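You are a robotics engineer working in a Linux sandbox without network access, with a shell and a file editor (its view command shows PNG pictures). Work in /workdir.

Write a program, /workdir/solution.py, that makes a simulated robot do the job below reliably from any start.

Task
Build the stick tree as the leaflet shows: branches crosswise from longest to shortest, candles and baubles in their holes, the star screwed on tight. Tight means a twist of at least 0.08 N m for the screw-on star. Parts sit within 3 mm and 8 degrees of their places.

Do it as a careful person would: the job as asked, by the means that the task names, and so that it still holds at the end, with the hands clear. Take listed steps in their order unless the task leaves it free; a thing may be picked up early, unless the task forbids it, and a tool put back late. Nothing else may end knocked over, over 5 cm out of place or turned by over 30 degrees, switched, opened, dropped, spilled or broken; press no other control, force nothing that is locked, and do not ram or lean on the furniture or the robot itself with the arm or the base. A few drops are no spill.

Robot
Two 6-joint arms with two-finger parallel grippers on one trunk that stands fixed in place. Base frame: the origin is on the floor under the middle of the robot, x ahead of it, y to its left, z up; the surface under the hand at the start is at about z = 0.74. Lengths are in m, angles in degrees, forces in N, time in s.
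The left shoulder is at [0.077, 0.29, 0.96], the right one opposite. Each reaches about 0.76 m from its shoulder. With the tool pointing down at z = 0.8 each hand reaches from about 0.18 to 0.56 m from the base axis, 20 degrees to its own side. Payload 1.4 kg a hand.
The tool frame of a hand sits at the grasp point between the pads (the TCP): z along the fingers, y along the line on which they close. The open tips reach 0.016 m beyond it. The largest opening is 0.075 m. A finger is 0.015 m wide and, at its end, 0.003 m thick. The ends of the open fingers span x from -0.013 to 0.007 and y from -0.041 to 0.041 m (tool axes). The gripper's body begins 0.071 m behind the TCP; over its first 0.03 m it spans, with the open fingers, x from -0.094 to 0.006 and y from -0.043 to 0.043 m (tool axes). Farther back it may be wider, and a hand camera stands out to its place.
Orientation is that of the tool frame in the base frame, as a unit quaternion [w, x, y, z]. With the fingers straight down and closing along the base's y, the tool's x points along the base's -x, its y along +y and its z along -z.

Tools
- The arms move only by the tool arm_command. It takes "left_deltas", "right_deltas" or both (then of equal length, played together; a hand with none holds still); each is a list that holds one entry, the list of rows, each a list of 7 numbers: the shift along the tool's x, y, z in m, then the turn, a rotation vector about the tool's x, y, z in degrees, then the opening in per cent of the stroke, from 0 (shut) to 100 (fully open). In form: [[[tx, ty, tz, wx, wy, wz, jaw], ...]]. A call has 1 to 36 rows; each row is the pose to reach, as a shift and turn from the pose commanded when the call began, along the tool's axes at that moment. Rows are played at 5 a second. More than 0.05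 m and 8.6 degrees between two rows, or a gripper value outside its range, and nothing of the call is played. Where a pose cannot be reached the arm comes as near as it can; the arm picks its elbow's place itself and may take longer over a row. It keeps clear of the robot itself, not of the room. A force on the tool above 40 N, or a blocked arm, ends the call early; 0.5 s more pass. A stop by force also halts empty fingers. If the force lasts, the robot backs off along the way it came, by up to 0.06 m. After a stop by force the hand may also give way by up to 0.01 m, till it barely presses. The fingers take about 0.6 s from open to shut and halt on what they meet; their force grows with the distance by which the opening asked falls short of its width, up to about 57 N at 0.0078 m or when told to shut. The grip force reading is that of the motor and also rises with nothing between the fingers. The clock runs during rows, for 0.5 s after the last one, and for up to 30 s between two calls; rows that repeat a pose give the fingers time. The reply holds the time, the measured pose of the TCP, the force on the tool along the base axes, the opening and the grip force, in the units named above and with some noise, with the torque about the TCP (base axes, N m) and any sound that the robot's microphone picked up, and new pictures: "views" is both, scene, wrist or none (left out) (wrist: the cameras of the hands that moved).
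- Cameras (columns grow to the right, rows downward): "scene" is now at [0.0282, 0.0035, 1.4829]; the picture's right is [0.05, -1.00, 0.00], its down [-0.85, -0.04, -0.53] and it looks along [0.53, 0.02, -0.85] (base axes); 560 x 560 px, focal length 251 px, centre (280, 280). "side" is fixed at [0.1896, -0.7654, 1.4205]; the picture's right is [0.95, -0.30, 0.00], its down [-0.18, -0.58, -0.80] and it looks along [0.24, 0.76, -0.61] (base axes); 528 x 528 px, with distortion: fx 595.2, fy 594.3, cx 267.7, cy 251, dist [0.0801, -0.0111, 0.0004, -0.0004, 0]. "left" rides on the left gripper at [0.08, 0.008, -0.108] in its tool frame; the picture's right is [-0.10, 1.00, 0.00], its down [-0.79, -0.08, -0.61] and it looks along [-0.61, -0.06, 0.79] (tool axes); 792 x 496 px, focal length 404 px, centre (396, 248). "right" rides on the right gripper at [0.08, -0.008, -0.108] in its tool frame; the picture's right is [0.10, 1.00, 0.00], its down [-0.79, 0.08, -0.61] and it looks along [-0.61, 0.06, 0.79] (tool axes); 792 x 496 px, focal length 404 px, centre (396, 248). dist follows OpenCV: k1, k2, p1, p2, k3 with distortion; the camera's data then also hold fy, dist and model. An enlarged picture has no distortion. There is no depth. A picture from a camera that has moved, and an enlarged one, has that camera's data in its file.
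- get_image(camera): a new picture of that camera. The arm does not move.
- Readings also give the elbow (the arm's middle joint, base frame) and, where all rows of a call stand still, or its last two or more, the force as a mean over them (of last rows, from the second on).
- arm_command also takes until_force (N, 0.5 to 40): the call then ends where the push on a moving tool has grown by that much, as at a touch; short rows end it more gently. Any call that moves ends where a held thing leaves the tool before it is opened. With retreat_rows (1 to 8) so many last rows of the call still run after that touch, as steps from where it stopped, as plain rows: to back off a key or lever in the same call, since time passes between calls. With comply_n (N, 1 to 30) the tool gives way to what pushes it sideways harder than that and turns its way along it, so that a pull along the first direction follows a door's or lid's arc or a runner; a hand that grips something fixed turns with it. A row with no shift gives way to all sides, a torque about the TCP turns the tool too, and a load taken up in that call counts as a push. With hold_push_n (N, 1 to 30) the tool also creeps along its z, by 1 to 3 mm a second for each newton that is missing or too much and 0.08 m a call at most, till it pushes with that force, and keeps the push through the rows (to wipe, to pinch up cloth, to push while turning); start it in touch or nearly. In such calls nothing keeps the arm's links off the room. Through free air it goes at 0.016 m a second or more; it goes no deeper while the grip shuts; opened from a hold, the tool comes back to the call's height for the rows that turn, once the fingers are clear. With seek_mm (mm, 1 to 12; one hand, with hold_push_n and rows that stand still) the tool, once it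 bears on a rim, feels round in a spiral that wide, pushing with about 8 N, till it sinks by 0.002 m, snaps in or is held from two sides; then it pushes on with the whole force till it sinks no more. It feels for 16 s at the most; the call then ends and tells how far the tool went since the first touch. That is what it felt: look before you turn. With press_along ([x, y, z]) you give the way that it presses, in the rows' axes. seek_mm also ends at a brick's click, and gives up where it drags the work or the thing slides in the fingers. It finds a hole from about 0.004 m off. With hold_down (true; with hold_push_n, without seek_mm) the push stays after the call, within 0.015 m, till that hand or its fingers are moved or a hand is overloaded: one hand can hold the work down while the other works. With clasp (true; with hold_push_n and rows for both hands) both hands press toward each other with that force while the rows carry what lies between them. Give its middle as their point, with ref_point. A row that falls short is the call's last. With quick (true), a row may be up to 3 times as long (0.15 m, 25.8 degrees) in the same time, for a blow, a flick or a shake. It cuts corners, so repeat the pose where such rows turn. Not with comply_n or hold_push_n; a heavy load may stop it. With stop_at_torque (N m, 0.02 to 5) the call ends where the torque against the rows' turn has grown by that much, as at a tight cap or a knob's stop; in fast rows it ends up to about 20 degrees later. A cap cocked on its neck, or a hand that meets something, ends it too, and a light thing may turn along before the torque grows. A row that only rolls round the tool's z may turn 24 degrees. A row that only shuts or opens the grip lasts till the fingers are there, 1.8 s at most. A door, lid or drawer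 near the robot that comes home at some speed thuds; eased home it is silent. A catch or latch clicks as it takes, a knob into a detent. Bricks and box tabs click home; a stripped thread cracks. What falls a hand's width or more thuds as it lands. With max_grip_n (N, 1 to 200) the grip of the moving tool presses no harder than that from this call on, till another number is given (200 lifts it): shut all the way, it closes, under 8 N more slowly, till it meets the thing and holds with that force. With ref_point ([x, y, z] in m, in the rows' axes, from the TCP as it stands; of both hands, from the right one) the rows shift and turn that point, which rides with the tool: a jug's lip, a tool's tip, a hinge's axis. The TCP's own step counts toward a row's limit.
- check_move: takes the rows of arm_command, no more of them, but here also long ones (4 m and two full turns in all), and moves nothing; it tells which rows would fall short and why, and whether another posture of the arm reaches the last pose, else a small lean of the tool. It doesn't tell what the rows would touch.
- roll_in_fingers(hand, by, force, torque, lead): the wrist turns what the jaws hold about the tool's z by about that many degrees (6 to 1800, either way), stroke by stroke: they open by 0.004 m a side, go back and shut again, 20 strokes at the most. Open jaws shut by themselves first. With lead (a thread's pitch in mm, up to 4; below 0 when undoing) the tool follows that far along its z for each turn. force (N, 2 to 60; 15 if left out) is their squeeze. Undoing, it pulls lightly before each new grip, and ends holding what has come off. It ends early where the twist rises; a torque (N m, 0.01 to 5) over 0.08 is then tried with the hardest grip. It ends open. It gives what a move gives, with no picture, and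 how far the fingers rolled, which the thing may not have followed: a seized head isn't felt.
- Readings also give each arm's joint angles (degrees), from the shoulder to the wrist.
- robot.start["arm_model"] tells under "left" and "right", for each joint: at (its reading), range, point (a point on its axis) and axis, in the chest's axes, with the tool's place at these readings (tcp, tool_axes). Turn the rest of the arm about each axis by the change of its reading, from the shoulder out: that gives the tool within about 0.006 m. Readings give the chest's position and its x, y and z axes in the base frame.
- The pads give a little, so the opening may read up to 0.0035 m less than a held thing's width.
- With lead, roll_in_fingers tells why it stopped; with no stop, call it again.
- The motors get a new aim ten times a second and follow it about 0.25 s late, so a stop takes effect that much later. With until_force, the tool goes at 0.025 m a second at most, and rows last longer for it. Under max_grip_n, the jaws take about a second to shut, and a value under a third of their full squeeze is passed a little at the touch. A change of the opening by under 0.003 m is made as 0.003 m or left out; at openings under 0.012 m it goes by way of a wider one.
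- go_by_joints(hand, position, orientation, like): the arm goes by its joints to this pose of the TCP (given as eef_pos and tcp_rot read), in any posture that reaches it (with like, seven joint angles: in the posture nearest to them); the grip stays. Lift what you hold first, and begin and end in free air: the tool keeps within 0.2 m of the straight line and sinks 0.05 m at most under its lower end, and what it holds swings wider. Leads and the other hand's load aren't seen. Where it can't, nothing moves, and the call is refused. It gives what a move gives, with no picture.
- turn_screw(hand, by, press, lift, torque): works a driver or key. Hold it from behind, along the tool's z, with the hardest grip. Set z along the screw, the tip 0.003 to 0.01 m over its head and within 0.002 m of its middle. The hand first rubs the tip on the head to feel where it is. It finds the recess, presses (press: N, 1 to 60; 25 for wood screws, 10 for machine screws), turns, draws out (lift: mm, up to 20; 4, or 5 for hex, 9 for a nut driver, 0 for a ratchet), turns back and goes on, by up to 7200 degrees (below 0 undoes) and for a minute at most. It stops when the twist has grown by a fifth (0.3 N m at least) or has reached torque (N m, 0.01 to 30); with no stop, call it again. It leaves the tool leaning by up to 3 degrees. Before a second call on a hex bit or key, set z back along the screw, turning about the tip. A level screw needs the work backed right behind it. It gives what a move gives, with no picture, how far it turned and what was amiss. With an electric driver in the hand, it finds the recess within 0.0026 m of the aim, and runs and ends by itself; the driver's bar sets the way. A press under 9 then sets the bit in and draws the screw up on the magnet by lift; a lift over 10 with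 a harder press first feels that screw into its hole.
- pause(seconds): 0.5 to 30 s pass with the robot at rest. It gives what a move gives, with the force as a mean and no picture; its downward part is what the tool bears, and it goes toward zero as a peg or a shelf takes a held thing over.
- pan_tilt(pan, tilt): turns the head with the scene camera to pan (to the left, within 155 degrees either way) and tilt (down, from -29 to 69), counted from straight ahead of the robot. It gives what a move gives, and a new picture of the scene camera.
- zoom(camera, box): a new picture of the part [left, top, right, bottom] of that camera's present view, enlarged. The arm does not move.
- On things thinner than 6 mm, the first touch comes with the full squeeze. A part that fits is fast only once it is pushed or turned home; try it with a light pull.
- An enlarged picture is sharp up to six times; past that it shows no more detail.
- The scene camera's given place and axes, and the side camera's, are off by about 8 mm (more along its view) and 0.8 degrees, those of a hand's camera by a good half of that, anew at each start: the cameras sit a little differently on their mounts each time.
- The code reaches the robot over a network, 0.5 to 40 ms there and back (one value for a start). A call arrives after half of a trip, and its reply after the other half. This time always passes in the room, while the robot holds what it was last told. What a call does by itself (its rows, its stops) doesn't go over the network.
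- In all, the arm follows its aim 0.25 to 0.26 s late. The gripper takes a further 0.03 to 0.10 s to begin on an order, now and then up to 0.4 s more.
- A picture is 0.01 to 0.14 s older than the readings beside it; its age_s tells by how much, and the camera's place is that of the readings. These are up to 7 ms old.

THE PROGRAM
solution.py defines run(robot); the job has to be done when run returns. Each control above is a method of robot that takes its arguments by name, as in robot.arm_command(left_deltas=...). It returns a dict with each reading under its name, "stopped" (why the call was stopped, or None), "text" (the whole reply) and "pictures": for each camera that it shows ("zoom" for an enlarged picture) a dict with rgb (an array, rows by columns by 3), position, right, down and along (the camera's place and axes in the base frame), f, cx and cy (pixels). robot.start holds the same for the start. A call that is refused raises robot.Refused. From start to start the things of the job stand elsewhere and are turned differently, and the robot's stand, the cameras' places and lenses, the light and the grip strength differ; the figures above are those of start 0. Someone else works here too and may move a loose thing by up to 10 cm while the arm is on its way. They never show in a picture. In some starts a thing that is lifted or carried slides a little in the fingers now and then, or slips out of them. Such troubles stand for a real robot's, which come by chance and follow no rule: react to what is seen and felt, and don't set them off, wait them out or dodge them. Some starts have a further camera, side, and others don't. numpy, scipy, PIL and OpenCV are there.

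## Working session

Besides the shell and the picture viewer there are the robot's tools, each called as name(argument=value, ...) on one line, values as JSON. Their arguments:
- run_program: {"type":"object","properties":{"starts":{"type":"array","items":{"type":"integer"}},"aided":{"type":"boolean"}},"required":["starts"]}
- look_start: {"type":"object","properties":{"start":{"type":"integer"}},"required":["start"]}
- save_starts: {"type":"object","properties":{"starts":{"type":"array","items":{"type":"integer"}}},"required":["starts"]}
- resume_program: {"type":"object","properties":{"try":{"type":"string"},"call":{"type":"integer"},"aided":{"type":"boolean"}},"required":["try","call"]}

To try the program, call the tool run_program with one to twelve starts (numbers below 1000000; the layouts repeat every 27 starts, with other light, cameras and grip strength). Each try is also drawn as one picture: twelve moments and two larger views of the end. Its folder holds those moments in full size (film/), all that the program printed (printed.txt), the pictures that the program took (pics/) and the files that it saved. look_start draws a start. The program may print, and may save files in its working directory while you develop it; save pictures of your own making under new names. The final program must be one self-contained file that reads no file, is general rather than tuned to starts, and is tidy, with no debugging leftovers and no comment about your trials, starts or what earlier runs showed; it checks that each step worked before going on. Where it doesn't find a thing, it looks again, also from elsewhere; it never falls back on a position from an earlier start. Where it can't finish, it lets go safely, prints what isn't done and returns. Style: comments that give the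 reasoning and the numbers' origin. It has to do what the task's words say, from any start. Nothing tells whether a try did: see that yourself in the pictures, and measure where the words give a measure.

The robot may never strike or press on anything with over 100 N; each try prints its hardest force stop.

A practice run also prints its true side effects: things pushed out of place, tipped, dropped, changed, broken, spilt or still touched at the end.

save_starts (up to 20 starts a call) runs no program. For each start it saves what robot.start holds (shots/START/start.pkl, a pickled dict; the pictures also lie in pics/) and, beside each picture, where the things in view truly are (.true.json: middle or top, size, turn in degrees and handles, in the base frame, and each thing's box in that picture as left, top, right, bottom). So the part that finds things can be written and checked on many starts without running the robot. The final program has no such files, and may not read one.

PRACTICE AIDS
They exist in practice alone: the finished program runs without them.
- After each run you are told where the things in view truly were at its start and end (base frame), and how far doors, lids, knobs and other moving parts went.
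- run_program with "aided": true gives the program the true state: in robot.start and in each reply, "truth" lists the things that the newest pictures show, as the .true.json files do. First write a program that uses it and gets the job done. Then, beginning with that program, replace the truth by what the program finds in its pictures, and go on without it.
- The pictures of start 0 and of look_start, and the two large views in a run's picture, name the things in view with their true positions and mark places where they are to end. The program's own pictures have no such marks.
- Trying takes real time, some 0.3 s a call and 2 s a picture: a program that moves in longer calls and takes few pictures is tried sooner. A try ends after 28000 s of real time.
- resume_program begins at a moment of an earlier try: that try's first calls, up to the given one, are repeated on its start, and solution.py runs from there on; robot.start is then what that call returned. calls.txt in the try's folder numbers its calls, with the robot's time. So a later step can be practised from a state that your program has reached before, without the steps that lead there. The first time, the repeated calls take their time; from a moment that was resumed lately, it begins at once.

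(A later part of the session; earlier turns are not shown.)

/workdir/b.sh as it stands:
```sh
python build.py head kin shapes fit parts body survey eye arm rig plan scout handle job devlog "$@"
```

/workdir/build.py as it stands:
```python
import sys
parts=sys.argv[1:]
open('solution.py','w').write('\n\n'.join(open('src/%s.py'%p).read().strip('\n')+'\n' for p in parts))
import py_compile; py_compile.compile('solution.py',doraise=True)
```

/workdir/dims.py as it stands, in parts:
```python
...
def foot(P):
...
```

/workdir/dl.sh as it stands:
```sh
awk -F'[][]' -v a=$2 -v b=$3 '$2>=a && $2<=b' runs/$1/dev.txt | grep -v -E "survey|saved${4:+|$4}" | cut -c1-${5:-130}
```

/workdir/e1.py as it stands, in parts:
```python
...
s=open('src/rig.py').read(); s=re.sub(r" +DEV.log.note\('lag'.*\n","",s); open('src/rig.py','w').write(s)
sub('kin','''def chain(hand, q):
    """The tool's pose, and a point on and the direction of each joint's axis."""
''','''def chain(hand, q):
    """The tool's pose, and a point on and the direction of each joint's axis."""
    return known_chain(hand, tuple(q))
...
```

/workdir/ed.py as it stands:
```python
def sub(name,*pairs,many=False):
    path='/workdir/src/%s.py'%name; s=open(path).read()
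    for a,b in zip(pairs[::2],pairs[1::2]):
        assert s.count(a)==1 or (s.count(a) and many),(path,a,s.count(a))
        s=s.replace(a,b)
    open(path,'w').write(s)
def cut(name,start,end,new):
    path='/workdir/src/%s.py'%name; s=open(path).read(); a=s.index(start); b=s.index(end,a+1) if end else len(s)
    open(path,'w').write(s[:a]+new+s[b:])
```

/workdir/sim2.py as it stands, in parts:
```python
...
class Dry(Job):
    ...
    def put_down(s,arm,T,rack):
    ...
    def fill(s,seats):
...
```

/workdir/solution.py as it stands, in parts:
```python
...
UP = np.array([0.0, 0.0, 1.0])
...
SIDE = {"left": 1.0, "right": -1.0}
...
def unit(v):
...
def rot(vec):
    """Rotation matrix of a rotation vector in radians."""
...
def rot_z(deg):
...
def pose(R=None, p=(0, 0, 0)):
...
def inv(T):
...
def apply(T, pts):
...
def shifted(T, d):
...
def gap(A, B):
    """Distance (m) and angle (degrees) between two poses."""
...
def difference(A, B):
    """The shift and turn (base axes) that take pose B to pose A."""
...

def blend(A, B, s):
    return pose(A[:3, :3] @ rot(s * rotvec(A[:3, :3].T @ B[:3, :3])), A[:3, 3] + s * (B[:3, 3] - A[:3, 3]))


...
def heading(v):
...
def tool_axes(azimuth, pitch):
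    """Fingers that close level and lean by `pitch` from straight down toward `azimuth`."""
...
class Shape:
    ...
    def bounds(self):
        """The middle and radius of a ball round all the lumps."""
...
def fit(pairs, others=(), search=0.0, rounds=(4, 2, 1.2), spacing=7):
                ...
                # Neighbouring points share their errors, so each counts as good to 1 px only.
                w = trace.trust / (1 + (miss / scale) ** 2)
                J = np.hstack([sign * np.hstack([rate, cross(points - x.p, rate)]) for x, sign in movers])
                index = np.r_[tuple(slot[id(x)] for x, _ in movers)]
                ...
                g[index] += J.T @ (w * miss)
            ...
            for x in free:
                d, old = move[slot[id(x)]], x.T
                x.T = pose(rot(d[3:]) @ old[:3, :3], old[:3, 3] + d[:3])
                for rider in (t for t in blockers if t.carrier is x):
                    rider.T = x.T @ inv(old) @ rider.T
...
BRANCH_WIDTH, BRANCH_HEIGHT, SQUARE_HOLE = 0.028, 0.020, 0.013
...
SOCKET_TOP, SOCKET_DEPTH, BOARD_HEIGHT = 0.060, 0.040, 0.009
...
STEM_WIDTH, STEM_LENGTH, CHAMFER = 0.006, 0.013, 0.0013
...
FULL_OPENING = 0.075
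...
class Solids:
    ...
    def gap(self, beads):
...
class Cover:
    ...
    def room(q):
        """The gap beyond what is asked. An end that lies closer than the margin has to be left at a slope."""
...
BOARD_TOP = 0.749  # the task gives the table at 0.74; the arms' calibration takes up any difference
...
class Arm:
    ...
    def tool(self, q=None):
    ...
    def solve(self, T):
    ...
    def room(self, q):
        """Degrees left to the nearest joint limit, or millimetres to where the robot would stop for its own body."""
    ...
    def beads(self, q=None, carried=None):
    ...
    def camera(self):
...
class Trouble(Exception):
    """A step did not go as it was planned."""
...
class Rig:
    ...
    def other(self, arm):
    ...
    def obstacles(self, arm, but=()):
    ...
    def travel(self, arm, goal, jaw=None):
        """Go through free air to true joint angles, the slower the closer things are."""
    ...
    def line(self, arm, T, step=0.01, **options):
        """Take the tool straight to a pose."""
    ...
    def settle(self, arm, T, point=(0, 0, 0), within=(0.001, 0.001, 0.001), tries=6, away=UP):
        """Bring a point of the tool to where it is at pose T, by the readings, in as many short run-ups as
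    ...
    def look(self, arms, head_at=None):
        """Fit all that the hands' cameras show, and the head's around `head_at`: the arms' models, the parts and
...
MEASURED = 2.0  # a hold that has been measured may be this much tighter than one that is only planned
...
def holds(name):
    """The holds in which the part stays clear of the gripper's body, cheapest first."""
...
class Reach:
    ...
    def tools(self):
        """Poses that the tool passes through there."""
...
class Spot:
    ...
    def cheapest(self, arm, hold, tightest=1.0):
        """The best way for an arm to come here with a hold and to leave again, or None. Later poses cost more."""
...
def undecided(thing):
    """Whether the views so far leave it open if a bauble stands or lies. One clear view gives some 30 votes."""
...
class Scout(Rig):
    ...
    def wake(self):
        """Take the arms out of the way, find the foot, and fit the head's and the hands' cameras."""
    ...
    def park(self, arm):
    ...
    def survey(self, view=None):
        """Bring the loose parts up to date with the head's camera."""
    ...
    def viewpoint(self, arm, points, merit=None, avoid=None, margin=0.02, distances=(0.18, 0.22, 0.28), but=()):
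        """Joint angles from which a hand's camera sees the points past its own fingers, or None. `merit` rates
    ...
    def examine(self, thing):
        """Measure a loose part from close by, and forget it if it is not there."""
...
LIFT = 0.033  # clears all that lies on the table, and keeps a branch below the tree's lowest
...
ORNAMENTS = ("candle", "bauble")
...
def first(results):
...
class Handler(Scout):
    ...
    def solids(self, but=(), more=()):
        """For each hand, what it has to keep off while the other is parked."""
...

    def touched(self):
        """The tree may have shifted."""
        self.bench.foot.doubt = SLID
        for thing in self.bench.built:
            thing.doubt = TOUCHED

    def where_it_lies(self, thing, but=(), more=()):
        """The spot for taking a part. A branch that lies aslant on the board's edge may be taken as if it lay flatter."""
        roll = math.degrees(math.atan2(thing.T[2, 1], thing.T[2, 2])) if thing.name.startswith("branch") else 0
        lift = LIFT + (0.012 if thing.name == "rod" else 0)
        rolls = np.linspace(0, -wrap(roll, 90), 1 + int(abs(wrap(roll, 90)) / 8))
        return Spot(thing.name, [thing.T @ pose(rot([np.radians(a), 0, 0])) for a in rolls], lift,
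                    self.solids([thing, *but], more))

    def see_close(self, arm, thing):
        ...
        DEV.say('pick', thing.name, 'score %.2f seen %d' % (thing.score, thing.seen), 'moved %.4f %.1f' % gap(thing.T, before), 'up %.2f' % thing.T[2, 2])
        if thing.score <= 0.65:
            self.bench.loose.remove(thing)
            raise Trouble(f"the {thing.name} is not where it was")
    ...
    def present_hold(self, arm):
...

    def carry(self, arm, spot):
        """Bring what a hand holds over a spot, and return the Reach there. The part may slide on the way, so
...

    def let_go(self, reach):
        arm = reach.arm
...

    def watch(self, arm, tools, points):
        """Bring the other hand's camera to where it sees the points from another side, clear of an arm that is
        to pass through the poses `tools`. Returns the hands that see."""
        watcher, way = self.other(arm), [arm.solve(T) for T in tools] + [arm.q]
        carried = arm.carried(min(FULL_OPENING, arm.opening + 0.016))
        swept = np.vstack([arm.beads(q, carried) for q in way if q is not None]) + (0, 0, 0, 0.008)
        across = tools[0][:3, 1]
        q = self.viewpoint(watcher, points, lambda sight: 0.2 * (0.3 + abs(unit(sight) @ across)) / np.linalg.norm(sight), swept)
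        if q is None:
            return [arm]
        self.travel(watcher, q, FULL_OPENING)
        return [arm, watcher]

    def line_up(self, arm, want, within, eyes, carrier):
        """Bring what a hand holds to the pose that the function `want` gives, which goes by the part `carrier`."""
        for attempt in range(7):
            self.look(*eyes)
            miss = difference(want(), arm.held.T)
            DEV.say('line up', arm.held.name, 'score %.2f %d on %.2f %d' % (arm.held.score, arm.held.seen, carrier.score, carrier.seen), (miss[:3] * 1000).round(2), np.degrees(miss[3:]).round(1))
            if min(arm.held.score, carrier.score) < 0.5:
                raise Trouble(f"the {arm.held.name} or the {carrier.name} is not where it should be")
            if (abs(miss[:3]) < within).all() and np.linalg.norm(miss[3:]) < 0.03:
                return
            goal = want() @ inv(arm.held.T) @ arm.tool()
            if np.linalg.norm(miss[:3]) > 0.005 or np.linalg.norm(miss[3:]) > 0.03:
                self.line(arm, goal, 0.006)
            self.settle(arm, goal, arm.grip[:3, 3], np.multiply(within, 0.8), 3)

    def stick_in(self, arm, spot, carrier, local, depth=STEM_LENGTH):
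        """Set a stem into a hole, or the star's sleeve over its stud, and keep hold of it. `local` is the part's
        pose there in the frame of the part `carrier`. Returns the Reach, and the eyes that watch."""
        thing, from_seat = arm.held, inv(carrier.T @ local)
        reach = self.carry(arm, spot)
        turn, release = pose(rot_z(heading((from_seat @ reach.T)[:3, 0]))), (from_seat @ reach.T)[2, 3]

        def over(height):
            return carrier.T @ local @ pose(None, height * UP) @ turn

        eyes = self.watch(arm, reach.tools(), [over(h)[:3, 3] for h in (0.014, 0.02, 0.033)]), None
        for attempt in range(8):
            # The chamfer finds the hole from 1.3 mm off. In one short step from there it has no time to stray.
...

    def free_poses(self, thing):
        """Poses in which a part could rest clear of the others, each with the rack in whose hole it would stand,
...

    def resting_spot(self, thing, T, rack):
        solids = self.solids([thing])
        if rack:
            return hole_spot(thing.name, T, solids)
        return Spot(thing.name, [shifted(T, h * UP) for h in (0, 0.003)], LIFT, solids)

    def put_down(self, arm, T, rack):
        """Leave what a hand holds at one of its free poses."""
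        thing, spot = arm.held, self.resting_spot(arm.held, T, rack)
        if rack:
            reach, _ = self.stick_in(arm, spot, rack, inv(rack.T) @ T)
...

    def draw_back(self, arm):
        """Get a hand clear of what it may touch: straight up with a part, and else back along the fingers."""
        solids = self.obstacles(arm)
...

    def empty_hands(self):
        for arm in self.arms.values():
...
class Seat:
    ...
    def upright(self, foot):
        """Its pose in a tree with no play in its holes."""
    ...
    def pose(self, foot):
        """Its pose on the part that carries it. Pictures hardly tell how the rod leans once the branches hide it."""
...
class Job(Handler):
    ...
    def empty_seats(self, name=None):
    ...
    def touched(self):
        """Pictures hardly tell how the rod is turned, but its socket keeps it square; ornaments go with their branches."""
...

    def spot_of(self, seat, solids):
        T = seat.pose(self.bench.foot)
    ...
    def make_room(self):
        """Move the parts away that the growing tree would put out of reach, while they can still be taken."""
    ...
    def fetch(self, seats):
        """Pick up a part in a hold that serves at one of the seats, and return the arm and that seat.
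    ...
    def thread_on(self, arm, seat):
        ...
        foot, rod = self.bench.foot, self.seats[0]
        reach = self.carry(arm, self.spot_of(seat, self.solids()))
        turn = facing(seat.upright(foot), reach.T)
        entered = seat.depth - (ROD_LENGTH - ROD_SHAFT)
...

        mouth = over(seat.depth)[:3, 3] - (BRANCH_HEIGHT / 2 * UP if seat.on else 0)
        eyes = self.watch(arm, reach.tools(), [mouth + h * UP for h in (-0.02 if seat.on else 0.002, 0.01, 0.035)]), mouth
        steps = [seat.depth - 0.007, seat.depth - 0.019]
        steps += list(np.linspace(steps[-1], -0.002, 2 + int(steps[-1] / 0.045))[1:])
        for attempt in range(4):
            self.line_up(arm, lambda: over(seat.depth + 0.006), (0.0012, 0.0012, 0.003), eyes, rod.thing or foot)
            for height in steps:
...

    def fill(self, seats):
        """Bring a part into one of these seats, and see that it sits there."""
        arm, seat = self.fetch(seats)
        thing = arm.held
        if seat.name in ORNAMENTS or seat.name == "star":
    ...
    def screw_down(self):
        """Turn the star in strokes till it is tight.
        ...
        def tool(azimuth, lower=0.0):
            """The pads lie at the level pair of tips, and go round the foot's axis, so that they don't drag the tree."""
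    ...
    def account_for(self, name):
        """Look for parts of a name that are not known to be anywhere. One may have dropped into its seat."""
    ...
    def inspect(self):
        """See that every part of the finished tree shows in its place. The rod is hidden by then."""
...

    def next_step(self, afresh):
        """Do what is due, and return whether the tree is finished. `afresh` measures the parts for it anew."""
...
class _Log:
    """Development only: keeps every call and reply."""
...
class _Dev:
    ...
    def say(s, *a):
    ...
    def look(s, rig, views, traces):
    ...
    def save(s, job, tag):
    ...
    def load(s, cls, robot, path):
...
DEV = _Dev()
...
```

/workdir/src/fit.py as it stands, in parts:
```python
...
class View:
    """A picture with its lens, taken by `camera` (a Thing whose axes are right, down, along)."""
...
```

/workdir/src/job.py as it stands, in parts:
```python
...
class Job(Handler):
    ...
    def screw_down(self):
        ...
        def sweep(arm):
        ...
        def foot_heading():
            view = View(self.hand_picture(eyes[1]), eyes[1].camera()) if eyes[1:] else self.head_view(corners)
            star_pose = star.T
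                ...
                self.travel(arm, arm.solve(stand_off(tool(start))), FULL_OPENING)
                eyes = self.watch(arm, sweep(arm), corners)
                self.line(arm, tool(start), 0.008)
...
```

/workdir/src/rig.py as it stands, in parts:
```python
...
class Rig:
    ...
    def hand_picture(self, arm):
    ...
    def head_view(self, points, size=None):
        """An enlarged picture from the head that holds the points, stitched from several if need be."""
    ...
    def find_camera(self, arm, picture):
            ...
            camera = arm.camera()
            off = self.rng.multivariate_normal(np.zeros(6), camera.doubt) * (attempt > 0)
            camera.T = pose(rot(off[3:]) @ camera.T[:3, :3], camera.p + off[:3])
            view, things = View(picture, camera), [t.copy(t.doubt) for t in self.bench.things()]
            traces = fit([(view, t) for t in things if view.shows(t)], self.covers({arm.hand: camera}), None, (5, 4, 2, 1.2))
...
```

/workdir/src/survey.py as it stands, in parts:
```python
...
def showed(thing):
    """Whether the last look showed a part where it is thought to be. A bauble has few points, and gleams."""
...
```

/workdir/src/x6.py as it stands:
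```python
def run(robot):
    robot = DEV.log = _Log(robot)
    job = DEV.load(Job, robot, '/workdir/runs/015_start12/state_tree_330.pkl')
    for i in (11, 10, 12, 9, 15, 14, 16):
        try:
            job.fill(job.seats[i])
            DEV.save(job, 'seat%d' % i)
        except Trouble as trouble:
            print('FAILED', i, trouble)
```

```bash
cd /workdir && export OMP_NUM_THREADS=1; cat > e6.py <<'EOF'
from ed import *
sub('handle','        if thing.score <= 0.65:\n','        if not showed(thing):\n')
cut('handle','    def carry(self','    def let_go','''    def carry(self, arm, spot, points):
        """Bring what a hand holds over a spot, and have the points there watched. The part may slide on the way, so
        it arrives well above the spot if there is room, and is measured again. Returns the Reach and the eyes."""
        for _ in range(3):
            reach = spot.cheapest(arm, self.present_hold(arm), MEASURED)
            if reach is None:
                break
            above = [arm.solve(shifted(reach.T, (reach.lift + h) * UP) @ reach.hold.T) for h in (0.023, 0.013, 0.006, 0)]
            self.park(self.other(arm))
            self.travel(arm, next((q for q in above if arm.room(q) > 2 and self.obstacles(arm).gap(arm.beads(q)) > 0.006), above[-1]))
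            eyes = self.watch(arm, reach.tools(), points)
            self.look(*eyes)
            far, turn = gap(reach.hold.T, inv(arm.grip))
            DEV.say('carried', arm.held.name, 'score %.2f' % arm.held.score, 'slid %.4f %.1f' % (far, turn), 'cost %.1f' % reach.cost, 'play', reach.play, 'hands', len(eyes[0]))
            if far < 0.004 and turn < 4:
                return reach, eyes
        raise Trouble(f"the {arm.held.name} sits badly in the fingers")

''')
cut('handle','    def watch(self','    def free_poses','''    def watch(self, arm, tools, points):
        """Bring the other hand's camera to where it sees the points from another side, clear of an arm that is
        to pass through the poses `tools`. Returns the eyes: the hands that see, and where the head is to look."""
        watcher, way = self.other(arm), [arm.solve(T) for T in tools] + [arm.q]
        carried = arm.carried(min(FULL_OPENING, arm.opening + 0.016))
        swept = np.vstack([arm.beads(q, carried) for q in way if q is not None]) + (0, 0, 0, 0.008)
        across, middle = tools[0][:3, 1], np.mean(points, axis=0)
        q = self.viewpoint(watcher, points, lambda sight: 0.2 * (0.3 + abs(unit(sight) @ across)) / np.linalg.norm(sight),
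                           swept, distances=(0.18, 0.22, 0.28, 0.38))
        if q is None:
            return [arm], middle
        self.travel(watcher, q, FULL_OPENING)
        return [arm, watcher], None if arm.held is None or arm.held.name in ORNAMENTS else middle

    def line_up(self, reach, want, within, eyes, carrier):
        """Bring what a hand holds to the pose that the function `want` gives, which goes by the part `carrier`.
        `within` holds the metres along each axis, and the degrees, that it may miss."""
        arm = reach.arm
        for attempt in range(6):
            goal = want() @ inv(arm.grip)
            far, turn = gap(goal, arm.tool())
            if far > 0.005 or turn > 2:
                self.line(arm, goal, 0.006)
            self.settle(arm, goal, arm.grip[:3, 3], np.multiply(within[:3], 0.8), 8 if attempt else 1)
            if not any(self.look(*eyes) and carrier.score > 0.5 and arm.held.score > 0.4 for _ in range(3)):
                raise Trouble(f"the {arm.held.name} or the {carrier.name} is not where it should be")
            far, turn = gap(reach.hold.T, inv(arm.grip))
            if far > 0.007 or turn > 10:
                raise Trouble(f"the {arm.held.name} has slid in the fingers")
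            miss = difference(want(), arm.held.T)
            DEV.say('line up', arm.held.name, 'score %.2f %d on %.2f %d' % (arm.held.score, arm.held.seen, carrier.score, carrier.seen), (miss[:3] * 1000).round(1), np.degrees(miss[3:]).round(1), 'model', ((arm.held.p - (arm.tool() @ arm.grip)[:3, 3]) * 1000).round(1))
            if (np.append(abs(miss[:3]), gap(want(), arm.held.T)[1]) < np.multiply(within, 1 + 0.1 * attempt)).all():
                return

    def stick_in(self, arm, spot, carrier, local, depth=STEM_LENGTH):
        """Set a stem into a hole, or the star's sleeve over its stud, and keep hold of it. `local` is the part's
        pose there in the frame of the part `carrier`. Returns the Reach and the eyes."""
        thing, seat = arm.held, carrier.T @ local
        reach, eyes = self.carry(arm, spot, apply(seat, np.outer((0.014, 0.02, 0.033), UP)))
        turn, release = pose(rot_z(heading((inv(seat) @ reach.T)[:3, 0]))), (inv(seat) @ reach.T)[2, 3]

        def over(height):
            return carrier.T @ local @ pose(None, height * UP) @ turn

        for attempt in range(6):
            # The chamfer finds the hole from 1.3 mm off. In one short step from there it has no time to stray.
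            self.line_up(reach, lambda: over(depth + 0.0035), (0.0007, 0.0007, 0.0015, 3 if thing.name in ORNAMENTS else 1.8), eyes, carrier)
            for height in (depth - 0.0045, depth - 0.007):
                self.line(arm, over(height) @ inv(arm.grip), free=False)
                self.touched()
                seen = self.look(*eyes) and carrier.score > 0.5
                tip = (inv(over(0)) @ arm.tool() @ arm.grip)[:3, 3]
                DEV.say('tip', (tip * 1000).round(1), 'scores %.2f %.2f' % (thing.score, carrier.score), 'carrier', (carrier.T[2, :2] * 1000).round(), '%.1f' % heading(carrier.T[:, 0]))
                if seen and tip[2] < depth - 0.0025 and np.linalg.norm(tip[:2]) < 0.0023:
                    self.line(arm, over(release) @ inv(arm.grip), 0.004, free=False)
                    self.touched()
                    return reach, eyes
                if not seen or np.linalg.norm(tip[:2]) > 0.0013:
                    break
            self.line(arm, shifted(arm.tool(), (depth + 0.005 - tip[2]) * UP), 0.006, free=False)
            self.touched()
        raise Trouble(f"the {thing.name} does not find its hole")

''')
sub('handle','''    def resting_spot(self, thing, T, rack):
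''','''    def resting_spot(self, thing, T, rack, heights=(0, 0.003)):
''','[shifted(T, h * UP) for h in (0, 0.003)], LIFT','[shifted(T, h * UP) for h in heights], LIFT',
'''    def put_down(self, arm, T, rack):
        """Leave what a hand holds at one of its free poses."""
        thing, spot = arm.held, self.resting_spot(arm.held, T, rack)
''','''    def put_down(self, arm, T, rack, spot=None):
        """Leave what a hand holds at one of its free poses."""
        thing, spot = arm.held, spot or self.resting_spot(arm.held, T, rack)
''','''            reach = self.carry(arm, spot)
            self.line(arm, shifted(reach.T, 0.006 * UP) @ inv(arm.grip), 0.008)
''','''            reach, _ = self.carry(arm, spot, T[:3, 3] + np.outer((0.03, 0.05, 0.07), UP))
            self.line(arm, shifted(reach.T, 0.006 * UP) @ inv(arm.grip), 0.008)
''')
cut('handle','    def empty_hands(self',None,'''    def measure_held(self, arm):
        """A hand's own camera hardly sees how a part has pivoted, so it shows the part to the other hand."""
        self.park(self.other(arm))
        self.travel(arm, arm.solve(pose(tool_axes(0, 40), (0.38, 0.28 * SIDE[arm.hand], 1.02))))
        self.look(*self.watch(arm, [arm.tool()], [apply(arm.tool() @ arm.grip, arm.held.shape.bounds[0])]))

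    def lay_aside(self, arm):
        """Put down what a hand holds. If the fingertips stand out under it, it is let go a little higher."""
        for heights in (0, 0.003), (0.006, 0.01, 0.016):
            for T, rack in itertools.islice(self.free_poses(arm.held), 300):
                spot = self.resting_spot(arm.held, T, rack, heights)
                if spot.cheapest(arm, self.present_hold(arm), 0.6 * MEASURED):
                    return self.put_down(arm, T, rack, spot)
        raise Trouble(f"there is no place for the {arm.held.name}")
''')
# ---- job
cut('job','    def touched(self','    def spot_of','''    def touched(self):
        """What pictures tell of the half hidden parts is kept within the play of their holes. The socket keeps
        the rod square, and ornaments go with their branches."""
        super().touched()
        for seat in self.seats[:-1]:
            if seat.thing and seat.name in ORNAMENTS:
                seat.thing.T = seat.pose(self.bench.foot)
            elif seat.thing:
                T = seat.upright(self.bench.foot)
                aside = 0.001 + 0.02 * max(0, T[2, 3] - BOARD_TOP - SOCKET_TOP)
                most = np.array([aside, aside, 0.0005, *np.radians((1.5, 1.5, 10 if seat.on else 0))])
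                seat.thing.T = displaced(T, np.clip(difference(seat.thing.T, T), -most, most))

''')
sub('kin','''def blend(A, B, s):''','''def displaced(T, d):
    """T after the shift and turn d, as `difference` gives them."""
    return pose(rot(d[3:]) @ T[:3, :3], T[:3, 3] + d[:3])


def blend(A, B, s):''')
sub('rig','''            off = self.rng.multivariate_normal(np.zeros(6), camera.doubt) * (attempt > 0)
            camera.T = pose(rot(off[3:]) @ camera.T[:3, :3], camera.p + off[:3])
''','''            camera.T = displaced(camera.T, self.rng.multivariate_normal(np.zeros(6), camera.doubt) * (attempt > 0))
''')
sub('fit','''                d, old = move[slot[id(x)]], x.T
                x.T = pose(rot(d[3:]) @ old[:3, :3], old[:3, 3] + d[:3])
''','''                old, x.T = x.T, displaced(x.T, move[slot[id(x)]])
''')
sub('job','''        reach = self.carry(arm, self.spot_of(seat, self.solids()))
        turn = facing''','''        mouth = seat.upright(foot)[:3, 3] + (seat.depth - (BRANCH_HEIGHT / 2 if seat.on else 0)) * UP
        reach, eyes = self.carry(arm, self.spot_of(seat, self.solids()), mouth + np.outer((-0.02 if seat.on else 0.002, 0.01, 0.035), UP))
        turn = facing''','''        mouth = over(seat.depth)[:3, 3] - (BRANCH_HEIGHT / 2 * UP if seat.on else 0)
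        eyes = self.watch(arm, reach.tools(), [mouth + h * UP for h in (-0.02 if seat.on else 0.002, 0.01, 0.035)]), mouth
''','','self.line_up(arm, lambda: over(seat.depth + 0.006), (0.0012, 0.0012, 0.003), eyes','self.line_up(reach, lambda: over(seat.depth + 0.006), (0.0012, 0.0012, 0.003, 1.7), eyes',
'Returns the Reach, and the eyes that watch.','Returns the Reach and the eyes.',
'''    def fill(self, seats):
        """Bring a part into one of these seats, and see that it sits there."""
        arm, seat = self.fetch(seats)
''','''    def fill(self, arm, seat):
        """Bring what a hand holds into a seat, and see that it sits there."""
''')
cut('job','    def next_step(self',None,'''    def go_on_with(self, arm, seats):
        """Try one of the seats again with a part that is still in the fingers, or else lay it aside."""
        with suppress(Trouble):
            self.measure_held(arm)
        if arm.held:
            seat = first(seat for seat in seats if seat.name == arm.held.name and
                         self.spot_of(seat, self.solids()).cheapest(arm, self.present_hold(arm), MEASURED))
            self.fill(arm, seat) if seat else self.lay_aside(arm)

    def next_step(self, troubles):
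        """Do what is due, the more thoroughly the more `troubles` it has had. Returns whether the tree is finished."""
        empty, holder = self.empty_seats(), first(arm for arm in self.arms.values() if arm.held)
        if holder:
            self.go_on_with(holder, self.empty_seats(empty[0].name) if troubles % 3 else [])
        elif empty:
            name = empty[0].name
            self.account_for(name)
            for thing in list(self.bench.loose):
                if undecided(thing) and thing not in self.safe or thing.name == name and troubles > 2:
                    self.examine(thing)
            if not any(t.name == name for t in self.bench.loose) and self.empty_seats(name):
                raise Trouble(f"the {name} is not to be seen")
            self.make_room()
            if self.empty_seats(name):
                self.fill(*self.fetch(self.empty_seats(name)))
        elif not self.tight:
            self.screw_down()
        else:
            self.inspect()
            return True
        return False

    def build(self):
        """Go through the steps. After a trouble the hands draw back and the table is looked over again."""
        troubles, upset = Counter(), False
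        for _ in range(3 * len(self.seats)):
            stage = len(self.bench.built)
            try:
                if upset:
                    self.draw_back()
                    self.survey()
                if self.next_step(troubles[stage]):
                    return
                DEV.save(self, 'n%d' % len(self.bench.built))
                upset = False
            except (Trouble, self.robot.Refused) as trouble:
                DEV.say('TROUBLE', trouble)
                troubles[stage], upset = troubles[stage] + 1, True
                if troubles[stage] == 9:
                    raise
        raise Trouble("too much went wrong")

    def leave(self):
        """Let go of everything, and take the hands clear."""
        self.draw_back()
        for _, arm in itertools.product(range(3), self.arms.values()):
            with suppress(Trouble, self.robot.Refused):
                if arm.held:
                    self.lay_aside(arm)
                self.park(arm)
''')
sub('handle','''    def draw_back(self, arm):
        """Get''','''    def get_clear(self, arm):
        """Get''','''    def measure_held(self''','''    def draw_back(self):
        for arm in self.arms.values():
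            with suppress(Trouble, self.robot.Refused):  # the search for a free way may still get it out
                self.get_clear(arm)

    def measure_held(self''')
open('src/xa.py','w').write('''def run(robot):
    robot = DEV.log = _Log(robot)
    job = Job(robot)
    try:
        job.wake()
        DEV.save(job, 'awake')
        job.build()
        print('DONE')
    except (Trouble, robot.Refused) as trouble:
        print('FAILED', trouble, [s.name for s in job.empty_seats()])
    job.leave()
''')
open('src/x6.py','w').write('''def run(robot):
    robot = DEV.log = _Log(robot)
    job = DEV.load(Job, robot, '/workdir/runs/025_start0/state_n17_1250.pkl')
    try:
        job.build()
        print('DONE')
    except (Trouble, robot.Refused) as trouble:
        print('FAILED', trouble, [s.name for s in job.empty_seats()])
    job.leave()
''')
EOF
python e6.py; cat src/x6.py | head -3; sh b.sh x6; python -m pyflakes solution.py 2>&1 | head; cat sim2.py
```

```text
def run(robot):
    robot = DEV.log = _Log(robot)
    job = DEV.load(Job, robot, '/workdir/runs/025_start0/state_n17_1250.pkl')
python3.13: No module named pyflakes
"""offline: the planning logic alone, on the saved layouts"""
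from rp import *
import time, io
def layout(s,rng):
    T={}
    for c in ('scene','left','right','side'):
        try: d=json.load(open(f'shots/{s}/pics/000_{c}.true.json'))
        except: continue
        for t in d['things']: T[(t['name'],tuple(t['centre']))]=t
    T=list(T.values()); rod=[t for t in T if 'rod' in t['name']][0]
    F=pose(None,np.array([*rod['centre'][:2],0.749])-[0.125,0.075,0]); b=Bench(F); b.room.append(leaflet_card(F@{**pickle.load(open('tmp/cards.pkl','rb')),23:pose(None,(.25,.2,-.009)),25:pose(None,(.24,.2,-.009))}[s%27]))
    b.loose.append(part('rod',b.fixed[0].T.copy()))
    for i in (0,1,6,7): b.loose.append(part('candle',b.rack_holes()[i][1]))
    for t in T:
        c=np.array(t['centre'])
        if 'branch' in t['name']:
            k=int(np.argmin(abs(np.array(BRANCH_LENGTHS)-t['size'][0]))); R=rot_z(t['yaw'])
            if t['tilt']>1: R=max((R@rot(np.radians(t['tilt'])*np.array([np.cos(a),np.sin(a),0])) for a in np.radians(np.arange(0,360,3))),key=lambda R:Solids([b.fixed[3],b.room[0]]).gap(moved_beads(pose(R,c),SHAPES['branch %d'%(k+1)].beads)))
            b.loose.append(part('branch %d'%(k+1),pose(R,c)))
        if 'bauble' in t['name']:
            R,h=resting('bauble') if t['tilt']>30 else (np.eye(3),0)
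            R=rot_z(rng.uniform(0,360))@R; p=c-R[:,2]*0.0155; p[2]=b.floor(c)+h
            b.loose.append(part('bauble',pose(R,p)))
    for name in b.missing(KIT): b.loose.append(scatter(b,name,rng,name=='bauble'))
    return b
def scatter(b,name,rng,stand=False,near=None):
    while True:
        R,h=(np.eye(3),0) if stand else resting(name)
        R=rot_z(rng.uniform(0,360))@R
        p=b.frame[:3,3]+(rng.uniform(-.17,.18),rng.uniform(-.4,.4),0) if near is None else near+(*rng.uniform(-.07,.07,2),0)
        p[2]=b.floor(p)+h
        t=part(name,pose(R,p-R@SHAPES[name].bounds[0]*(1,1,0))); B=moved_beads(t.T,t.shape.beads)
        if len({b.floor(x) for x in B[:,:3]})==1 and 0.23<p[0]<0.58 and Solids([x for x in b.things() if x.name!='board']).gap(B)>0.01: return t
class Dry(Job):
    def __init__(s,start,bench):
        s.robot=types.SimpleNamespace(start=start,Refused=KeyError); Job.__init__(s,s.robot); s.bench=bench; s.notes=[]
    def pick(s,thing,reach):
        s.bench.loose.remove(thing); reach.arm.held=thing; reach.arm.grip=inv(reach.hold.T); reach.arm.opening=reach.hold.width-0.001
    def put_down(s,arm,T,rack):
        t=arm.held; r=s.resting_spot(t,T,rack).cheapest(arm,s.present_hold(arm),MEASURED); assert r
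        arm.held=None; t.T=r.T if not rack else pose(r.T[:3,:3],T[:3,3]); t.T=pose(t.T[:3,:3],T[:3,3]); s.bench.loose.append(t); s.notes.append('mv:'+t.name.replace('branch ','b')+('R' if rack else ''))
    def fill(s,seats):
        arm,seat=s.fetch(seats); r=s.spot_of(seat,s.solids()).cheapest(arm,s.present_hold(arm),MEASURED); assert r
        if r.cost>4: s.notes.append('%d:%.0f'%(s.seats.index(seat),r.cost))
        t,arm.held=arm.held,None; s.take_in(seat,t,seat.pose(s.bench.foot))
def dry(s,seed,mess=0):
    rng=np.random.default_rng(seed); job=Dry(pickle.load(open(f'shots/{s}/start.pkl','rb')),layout(s,rng)); t0=time.time(); worst=0
    try:
        while job.empty_seats():
            t1=time.time(); name=job.empty_seats()[0].name
            if rng.random()<mess and name!='rod':
                t=[t for t in job.bench.loose if t.name==name][0]; job.bench.loose.remove(t)
                job.bench.loose.append(scatter(job.bench,name,rng,near=t.p.copy())); job.notes.append('!'+name.replace('branch ','b'))
            job.make_room(); job.fill(job.empty_seats(name)); worst=max(worst,time.time()-t1)
        res='ok'
    except Trouble as t:
        res='FAIL %s %s'%(t,[(x.p-job.bench.foot.p).round(3).tolist()+[round(heading(x.T[:,2] if x.T[2,2]<.8 else x.T[:,0]))] for x in job.bench.loose if x.name==name]); pickle.dump((s,job.bench.frame,[(x.name,x.T) for x in job.bench.loose],[x.thing is not None for x in job.seats]),open('tmp/fail_%d_%d.pkl'%(s,seed),'wb'))
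    print(s,job.bench.foot.p[:2].round(2),res,' '.join(job.notes),'%.0f s (%.0f)'%(time.time()-t0,worst),flush=True)
if __name__=='__main__':
    DEV.out=io.StringIO()
    for s in eval(sys.argv[1]): dry(s,s+int(sys.argv[2]),float(sys.argv[3]))
def failed(s,seed):
    s,frame,loose,filled=pickle.load(open('tmp/fail_%d_%d.pkl'%(s,seed),'rb'))
    job=Dry(pickle.load(open(f'shots/{s}/start.pkl','rb')),Bench(frame)); job.bench.loose=[part(n,T) for n,T in loose]
    for seat,f in zip(job.seats,filled):
        if f: job.take_in(seat,part(seat.name,seat.pose(job.bench.foot)),seat.pose(job.bench.foot))
    return job
def desc(tool):
    z=tool[:3,2]; return 'az%4.0f p%3.0f ytilt%3.0f'%(wrap(heading(tool[:3,1])-90),np.degrees(np.arccos(-z[2]))*(-1 if tool[2,0]>0.01 else 1),np.degrees(np.arcsin(tool[2,1])))
def why(job,spot,n=6):
    """least tight options, with the bead that is tightest"""
    R=[]
    for hold in holds(spot.name):
        for arm in job.arms.values():
            for T,rank in spot.poses:
                tool=T@hold.T
                if tool[2,2]>0.2: continue
                qs=[arm.solve(x) for x in (tool,stand_off(tool),shifted(tool,spot.lift*UP))]; room=min(map(arm.room,qs))
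                if room<-2: continue
                carried=hand_beads(arm.hand,hold.width+0.0012); worst=None
                    B=arm.beads(q,carried); t=arm.tool(q); need=np.minimum(0.0008+0.035*np.linalg.norm(B[:,:3]-t[:3,3],axis=1),0.01); g=spot.solids[arm.hand].gaps(B); i=np.argmin(g/need)
                    if worst is None or g[i]/need[i]<worst[0]: worst=(g[i]/need[i],k,g[i],(apply(inv(t),B[i,:3])*1000).round(),B[i,:3].round(3))
                R.append((min(worst[0],room/6),arm.hand,desc(tool),'room %.0f'%room,'hc %.1f rank %d'%(hold.cost,rank),(hold.T[:3,3]*1000).round(),'g/need %.2f at%d gap %.4f'%worst[:3],worst[3],worst[4],np.degrees(qs[int(np.argmin([arm.room(q) for q in qs]))]).round()))
    for r in sorted(R,key=lambda r:-r[0])[:n]: print('  ',*r[1:])
```

resume_program(try="025_start0", call=1250, aided=true)

```text
start 0: the program crashed; ended at 1907 s after 40 calls; force stops 0; side effects: none; picture: runs/026_start0/film.png
truly, at the start (base frame, m): square trunk rod middle [0.574, 0.075, 0.855], turned -90.0 degrees; tree branch middle [0.449, 0.262, 0.759], turned -90.0 degrees; tree branch middle [0.509, -0.262, 0.759], turned -90.0 degrees; tree branch middle [0.394, -0.296, 0.759], turned 101.0 degrees; tree branch middle [0.505, 0.351, 0.759], turned -88.0 degrees; tree branch middle [0.308, 0.357, 0.759], turned -131.0 degrees; tree branch middle [0.41, -0.091, 0.759], turned 5.0 degrees; tree branch middle [0.3, -0.312, 0.759], turned -50.0 degrees; tree branch middle [0.282, -0.012, 0.759], turned -54.0 degrees; wooden candle middle [0.572, 0.165, 0.783], turned -90.0 degrees; wooden candle middle [0.572, -0.165, 0.783], turned -90.0 degrees; wooden candle middle [0.572, 0.22, 0.783], turned -90.0 degrees; wooden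 candle middle [0.572, -0.22, 0.783], turned -90.0 degrees; wooden bauble middle [0.593, -0.043, 0.764], turned -40.0 degrees; wooden bauble middle [0.603, -0.222, 0.755], turned 79.0 degrees; wooden bauble middle [0.4, 0.227, 0.764], turned 155.0 degrees
truly, at the end (base frame, m): square trunk rod middle [0.448, 0.0, 0.875], turned -92.0 degrees; tree branch middle [0.448, 0.0, 0.819], turned -90.0 degrees; tree branch middle [0.448, 0.0, 0.839], turned 179.0 degrees; tree branch middle [0.448, 0.0, 0.859], turned 89.0 degrees; tree branch middle [0.448, 0.0, 0.879], turned -1.0 degrees; tree branch middle [0.448, 0.0, 0.899], turned 89.0 degrees; tree branch middle [0.448, 0.001, 0.919], turned -1.0 degrees; tree branch middle [0.448, 0.001, 0.939], turned 88.0 degrees; tree branch middle [0.448, 0.001, 0.959], turned -2.0 degrees; wooden candle middle [0.347, 0.001, 0.868], turned -79.0 degrees; wooden candle middle [0.449, 0.113, 0.848], turned -111.0 degrees; wooden candle middle [0.549, -0.001, 0.868], turned -163.0 degrees; wooden candle middle [0.447, -0.114, 0.848], turned -19.0 degrees; wooden bauble middle [0.447, -0.064, 0.911], turned -30.0 degrees; wooden bauble middle [0.449, 0.065, 0.911], turned 25.0 degrees; wooden bauble middle [0.396, 0.002, 0.931], turned 11.0 degrees
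Traceback (most recent call last):
  File "solution.py", line 2856, in run
    job.build()
    ~~~~~~~~~^^
  File "solution.py", line 2772, in build
    if self.next_step(troubles[stage]):
       ~~~~~~~~~~~~~~^^^^^^^^^^^^^^^^^
  File "solution.py", line 2757, in next_step
    self.screw_down()
    ~~~~~~~~~~~~~~~^^
  File "solution.py", line 2684, in screw_down
    self.look(eyes, None if len(eyes) > 1 else foot.p)
    ~~~~~~~~~^^^^^^^^^^^^^^^^^^^^^^^^^^^^^^^^^^^^^^^^^
  File "solution.py", line 1744, in look
    pictures = [self.hand_picture(arm) for arm in arms]
                ~~~~~~~~~~~~~~~~~^^^^^
  File "solution.py", line 1681, in hand_picture
    picture = self.robot.get_image(camera=arm.hand)["pictures"][arm.hand]
                                          ^^^^^^^^
AttributeError: 'list' object has no attribute 'hand'
```

```bash
cd /workdir; sh dl.sh 026_start0 0 100 "settle|travel" 170; ls runs/026_start0/*.pkl; python - <<'EOF'
from ed import *
sub('job','''            view = View(self.hand_picture(eyes[1]), eyes[1].camera()) if eyes[1:] else self.head_view(corners)''','''            watcher = self.other(arm)
            view = View(self.hand_picture(watcher), watcher.camera()) if watcher in hands else self.head_view(corners)''',
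'eyes = self.watch(arm, sweep(arm), corners)','hands, _ = self.watch(arm, sweep(arm), corners)','self.look(eyes, None if len(eyes) > 1 else foot.p)','self.look(hands, None if len(hands) > 1 else foot.p)')
EOF
sh b.sh x6
```

```text
[0] fetch star 17 left cost 4.8 play 0.004 0.008 hold [ -0. -15.  46.] [ 0.    0.87 -0.5 ]
[3] pick star score 0.97 seen 72 moved 0.0022 1.3 up 0.00
[5] pick star score 1.00 seen 82 moved 0.0003 0.5 up -0.01
[7] at grip [-1.2  1.4  0.4] opening 0.0623 asked 0.0628
[8] gripped 0.0536 0.0548
[10]    held star [[89.3, 0.99]] [  1.5  -3.2  -0.3  35.6   9.1 -61.1]
[10] lifted 0.99 93 grip off [  2.4  -3.4  -0.4  40.1  12.3 -61.8]
[15]    held star [[92.27, 0.74], [86.51, 0.77], [85.39, 0.76], [94.09, 0.81], [93.0, 0.8]] [ 1.6  0.2 -2.4 31.3 52.6 22.7]
[15] carried star score 0.95 slid 0.0015 2.7 cost 1.4 play 0.008 hands 2
[20]    held star [[134.41, 0.96]] [  0.3   0.1  -0.5 -14.  -19.9 -13.4]
[20] line up star score 0.95 146 on 0.87 127 [ 0.7  0.8 -0.7] [ 0.4  0.6 -1.2] model [-0.1 -0.1 -0. ]
[25]    held star [[133.8, 0.96]] [ 0.1  0.  -0.2 -1.5  0.3  0.9]
[25] line up star score 0.96 145 on 0.89 128 [ 0.3 -0.   0.8] [-0.  -0.2  0.1] model [-0.1 -0.  -0. ]
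[29]    held star [[137.1, 0.94]] [-0.1 -0.1  0.2 -1.3 -9.7 -5. ]
[29] tip [0.3 0.2 6.5] scores 0.95 0.91 carrier [4. 6.] 0.7
[36] left star 0.81 249 [    0.5    -0.      5.7    10.2     5.1 -3073.6] foot [-0.3 -1.3  0.2 -0.3 -0.1  2.1]
runs/026_start0/log00.pkl
runs/026_start0/state_n18_1286.pkl
```

resume_program(try="025_start0", call=1250, aided=true)

```text
start 0: the program ran to its end; ended at 2365 s after 279 calls; force stops 0; side effects: none; picture: runs/027_start0/film.png
truly, at the start (base frame, m): square trunk rod middle [0.574, 0.075, 0.855], turned -90.0 degrees; tree branch middle [0.449, 0.262, 0.759], turned -90.0 degrees; tree branch middle [0.509, -0.262, 0.759], turned -90.0 degrees; tree branch middle [0.394, -0.296, 0.759], turned 101.0 degrees; tree branch middle [0.505, 0.351, 0.759], turned -88.0 degrees; tree branch middle [0.308, 0.357, 0.759], turned -131.0 degrees; tree branch middle [0.41, -0.091, 0.759], turned 5.0 degrees; tree branch middle [0.3, -0.312, 0.759], turned -50.0 degrees; tree branch middle [0.282, -0.012, 0.759], turned -54.0 degrees; wooden candle middle [0.572, 0.165, 0.783], turned -90.0 degrees; wooden candle middle [0.572, -0.165, 0.783], turned -90.0 degrees; wooden candle middle [0.572, 0.22, 0.783], turned -90.0 degrees; wooden candle middle [0.572, -0.22, 0.783], turned -90.0 degrees; wooden bauble middle [0.593, -0.043, 0.764], turned -40.0 degrees; wooden bauble middle [0.603, -0.222, 0.755], turned 79.0 degrees; wooden bauble middle [0.4, 0.227, 0.764], turned 155.0 degrees
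truly, at the end (base frame, m): square trunk rod middle [0.451, 0.003, 0.875], turned -98.0 degrees; tree branch middle [0.45, 0.003, 0.819], turned -97.0 degrees; tree branch middle [0.451, 0.003, 0.839], turned 172.0 degrees; tree branch middle [0.451, 0.003, 0.859], turned 81.0 degrees; tree branch middle [0.451, 0.003, 0.879], turned -9.0 degrees; tree branch middle [0.451, 0.003, 0.899], turned 81.0 degrees; tree branch middle [0.451, 0.002, 0.919], turned -9.0 degrees; tree branch middle [0.451, 0.002, 0.939], turned 81.0 degrees; tree branch middle [0.451, 0.002, 0.959], turned -10.0 degrees; wooden candle middle [0.35, 0.017, 0.868], turned -87.0 degrees; wooden candle middle [0.465, 0.116, 0.848], turned -118.0 degrees; wooden candle middle [0.551, -0.012, 0.868], turned -171.0 degrees; wooden candle middle [0.436, -0.11, 0.848], turned -26.0 degrees; wooden bauble middle [0.44, -0.06, 0.911], turned -38.0 degrees; wooden bauble middle [0.461, 0.065, 0.911], turned 17.0 degrees; wooden bauble middle [0.4, 0.011, 0.931], turned 3.0 degrees
DONE
```

```bash
cd /workdir; sh dl.sh 027_start0 25 900 "settle|travel|held" 150 | head -90
```

```text
[31] line up star score 0.94 149 on 0.92 123 [ 1.3 -0.5  0.8] [-0.2 -0.2  0. ] model [-0.1 -0.  -0.1]
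[36] line up star score 0.97 147 on 0.92 122 [ 0.4  0.2 -0.3] [-0.2 -0.1  0. ] model [-0.1 -0.  -0. ]
[40] tip [0.2 0.1 6.5] scores 0.95 0.92 carrier [ 7. 11.] 0.6
[47] left star 0.82 242 [    0.4    -0.2     5.7    11.6     6.9 -3082.6] foot [ 1.6 -1.2  0.2 -0.3 -0.1 10.1]
[53] stroke 1 height 5.93 score 0.90 foot 0.90 95 [-0.5 -1.1] yaw -0.9 top [-2.2  2.3] tq []
[59] stroke 2 height 5.58 score 1.00 foot 0.91 94 [-0.7 -1.1] yaw -0.9 top [-1.8  1.9] tq [0.06]
[65] stroke 3 height 5.31 score 0.86 foot 0.91 96 [-0.8 -1.1] yaw -0.9 top [-0.9  1.6] tq [0.1]
[71] stroke 4 height 4.91 score 0.98 foot 0.93 94 [-1.  -1.2] yaw -0.9 top [-1.8  1.4] tq [0.04]
[77] stroke 5 height 4.56 score 0.85 foot 0.92 94 [-1.1 -1.2] yaw -0.9 top [-1.4  1.1] tq [0.1]
[83] stroke 6 height 4.24 score 0.99 foot 0.91 95 [-1.1 -1.3] yaw -1.0 top [-1.2  0.5] tq [0.04]
[89] stroke 7 height 4.30 score 0.87 foot 0.90 95 [-1.1 -1.3] yaw -1.0 top [-0.2  0.5] tq [0.07]
[95] stroke 8 height 3.92 score 0.97 foot 0.92 95 [-1.2 -1.3] yaw -0.9 top [-0.3  0.6] tq [0.07]
[101] stroke 9 height 3.80 score 0.87 foot 0.93 95 [-1.2 -1.2] yaw -1.0 top [0.5 0.3] tq [0.09]
[107] stroke 10 height 3.39 score 0.99 foot 0.92 95 [-1.2 -1.2] yaw -1.0 top [0.2 0. ] tq [0.07]
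[113] stroke 11 height 3.25 score 0.89 foot 0.94 95 [-1.2 -1.1] yaw -1.0 top [0.6 0.1] tq [0.1]
[119] stroke 12 height 2.93 score 0.99 foot 0.94 95 [-1.2 -1.2] yaw -1.0 top [-0.1  0.1] tq [0.07]
[125] stroke 13 height 2.74 score 0.84 foot 0.94 95 [-1.2 -1.2] yaw -1.0 top [0.5 0.1] tq [0.08]
[131] stroke 14 height 2.42 score 1.00 foot 0.94 94 [-1.2 -1.2] yaw -1.0 top [0.1 0. ] tq [0.08]
[137] stroke 15 height 2.16 score 0.87 foot 0.94 95 [-1.1 -1.2] yaw -1.1 top [1.  0.2] tq [0.08]
[143] stroke 16 height 1.86 score 0.98 foot 0.94 94 [-1.2 -1.2] yaw -1.0 top [0.3 0.1] tq [0.08]
[149] stroke 17 height 1.77 score 0.84 foot 0.91 94 [-1.2 -1.2] yaw -1.1 top [0.7 0.2] tq [0.07]
[155] stroke 18 height 1.41 score 0.97 foot 0.89 94 [-1.1 -1.3] yaw -1.1 top [0.2 0.2] tq [0.04]
[161] stroke 19 height 1.17 score 0.90 foot 0.89 94 [-1.1 -1.2] yaw -1.2 top [1.6 0.2] tq [0.06]
[167] stroke 20 height 0.95 score 0.99 foot 0.89 94 [-1.1 -1.3] yaw -1.2 top [0.7 0.2] tq [0.08]
[173] stroke 21 height 0.68 score 0.88 foot 0.89 94 [-1.  -1.1] yaw -1.2 top [1.1 0.1] tq [0.09]
[177]    step 79 tq 0.1 yaw -1.2 op 0.0119
[179]    step 69 tq 0.07 yaw -1.2 op 0.0119
[181]    step 59 tq 0.11 yaw -1.3 op 0.0119
[183]    step 49 tq 0.05 yaw -1.3 op 0.0119
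[185]    step 39 tq 0.08 yaw -1.3 op 0.0119
[187]    step 29 tq 0.07 yaw -1.3 op 0.0119
[189]    step 19 tq 0.06 yaw -1.3 op 0.0119
[191]    step 9 tq 0.09 yaw -1.3 op 0.0119
[193]    step 0 tq 0.09 yaw -1.2 op 0.0119
[197] stroke 22 height 0.43 score 0.99 foot 0.89 94 [-1.2 -1.3] yaw -1.2 top [0.2 0.2] tq [0.09]
[201]    step 82 tq 0.09 yaw -1.3 op 0.0542
[203]    step 72 tq 0.07 yaw -1.3 op 0.0542
[205]    step 62 tq 0.05 yaw -1.3 op 0.0542
[207]    step 52 tq 0.08 yaw -1.2 op 0.0542
[209]    step 42 tq 0.07 yaw -1.3 op 0.0542
[211]    step 32 tq 0.07 yaw -1.4 op 0.0542
[213]    step 22 tq 0.09 yaw -1.4 op 0.0542
[215]    step 12 tq 0.08 yaw -1.4 op 0.0542
[217]    step 2 tq 0.08 yaw -1.4 op 0.0542
[219]    step 0 tq 0.06 yaw -1.3 op 0.0542
[223] stroke 23 height 0.22 score 0.86 foot 0.92 94 [-1.1 -1.3] yaw -1.4 top [1.2 0.2] tq [0.06]
[227]    step 78 tq 0.08 yaw -1.4 op 0.0119
[229]    step 68 tq 0.06 yaw -1.4 op 0.0119
[231]    step 58 tq 0.06 yaw -1.4 op 0.0119
[233]    step 48 tq 0.1 yaw -1.4 op 0.0119
[235]    step 38 tq 0.08 yaw -1.5 op 0.0119
[237]    step 28 tq 0.07 yaw -1.4 op 0.0119
[239]    step 18 tq 0.03 yaw -1.4 op 0.0119
[241]    step 8 tq 0.15 yaw -1.4 op 0.0119
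[243]    step 5 tq 0.17 yaw -1.4 op 0.0119
[245]    step 2 tq 0.13 yaw -1.5 op 0.0119
[247]    step 0 tq 0.17 yaw -1.5 op 0.0119
[251] stroke 24 height 0.11 score 0.99 foot 0.93 94 [-1.  -1.5] yaw -1.5 top [1.3 0.2] tq [0.17]
[255]    step 82 tq 0.18 yaw -4.2 op 0.0546
[257]    step 79 tq 0.15 yaw -4.7 op 0.0546
[259]    step 76 tq 0.16 yaw -5.6 op 0.0546
[264] confirm star 0.91 94 [    1.3     2.9     0.1     9.5    11.6 -1492.3]
[266] confirm bauble 0.89 18 [-0.   0.4  0.4 -8.4 11.2  5.9]
[269] confirm bauble 0.86 18 [-0.   0.2  0.4  8.6 12.3  0.6]
[272] confirm bauble 1.00 16 [  0.2   0.9  -0.2 -20.5  -1.3   8.3]
[274] confirm candle 0.98 42 [ 0.1 -0.2  0.8  9.5  3.3 13.9]
[277] confirm candle 0.97 39 [ 0.   0.5  0.6 10.2  1.2 -0.7]
```

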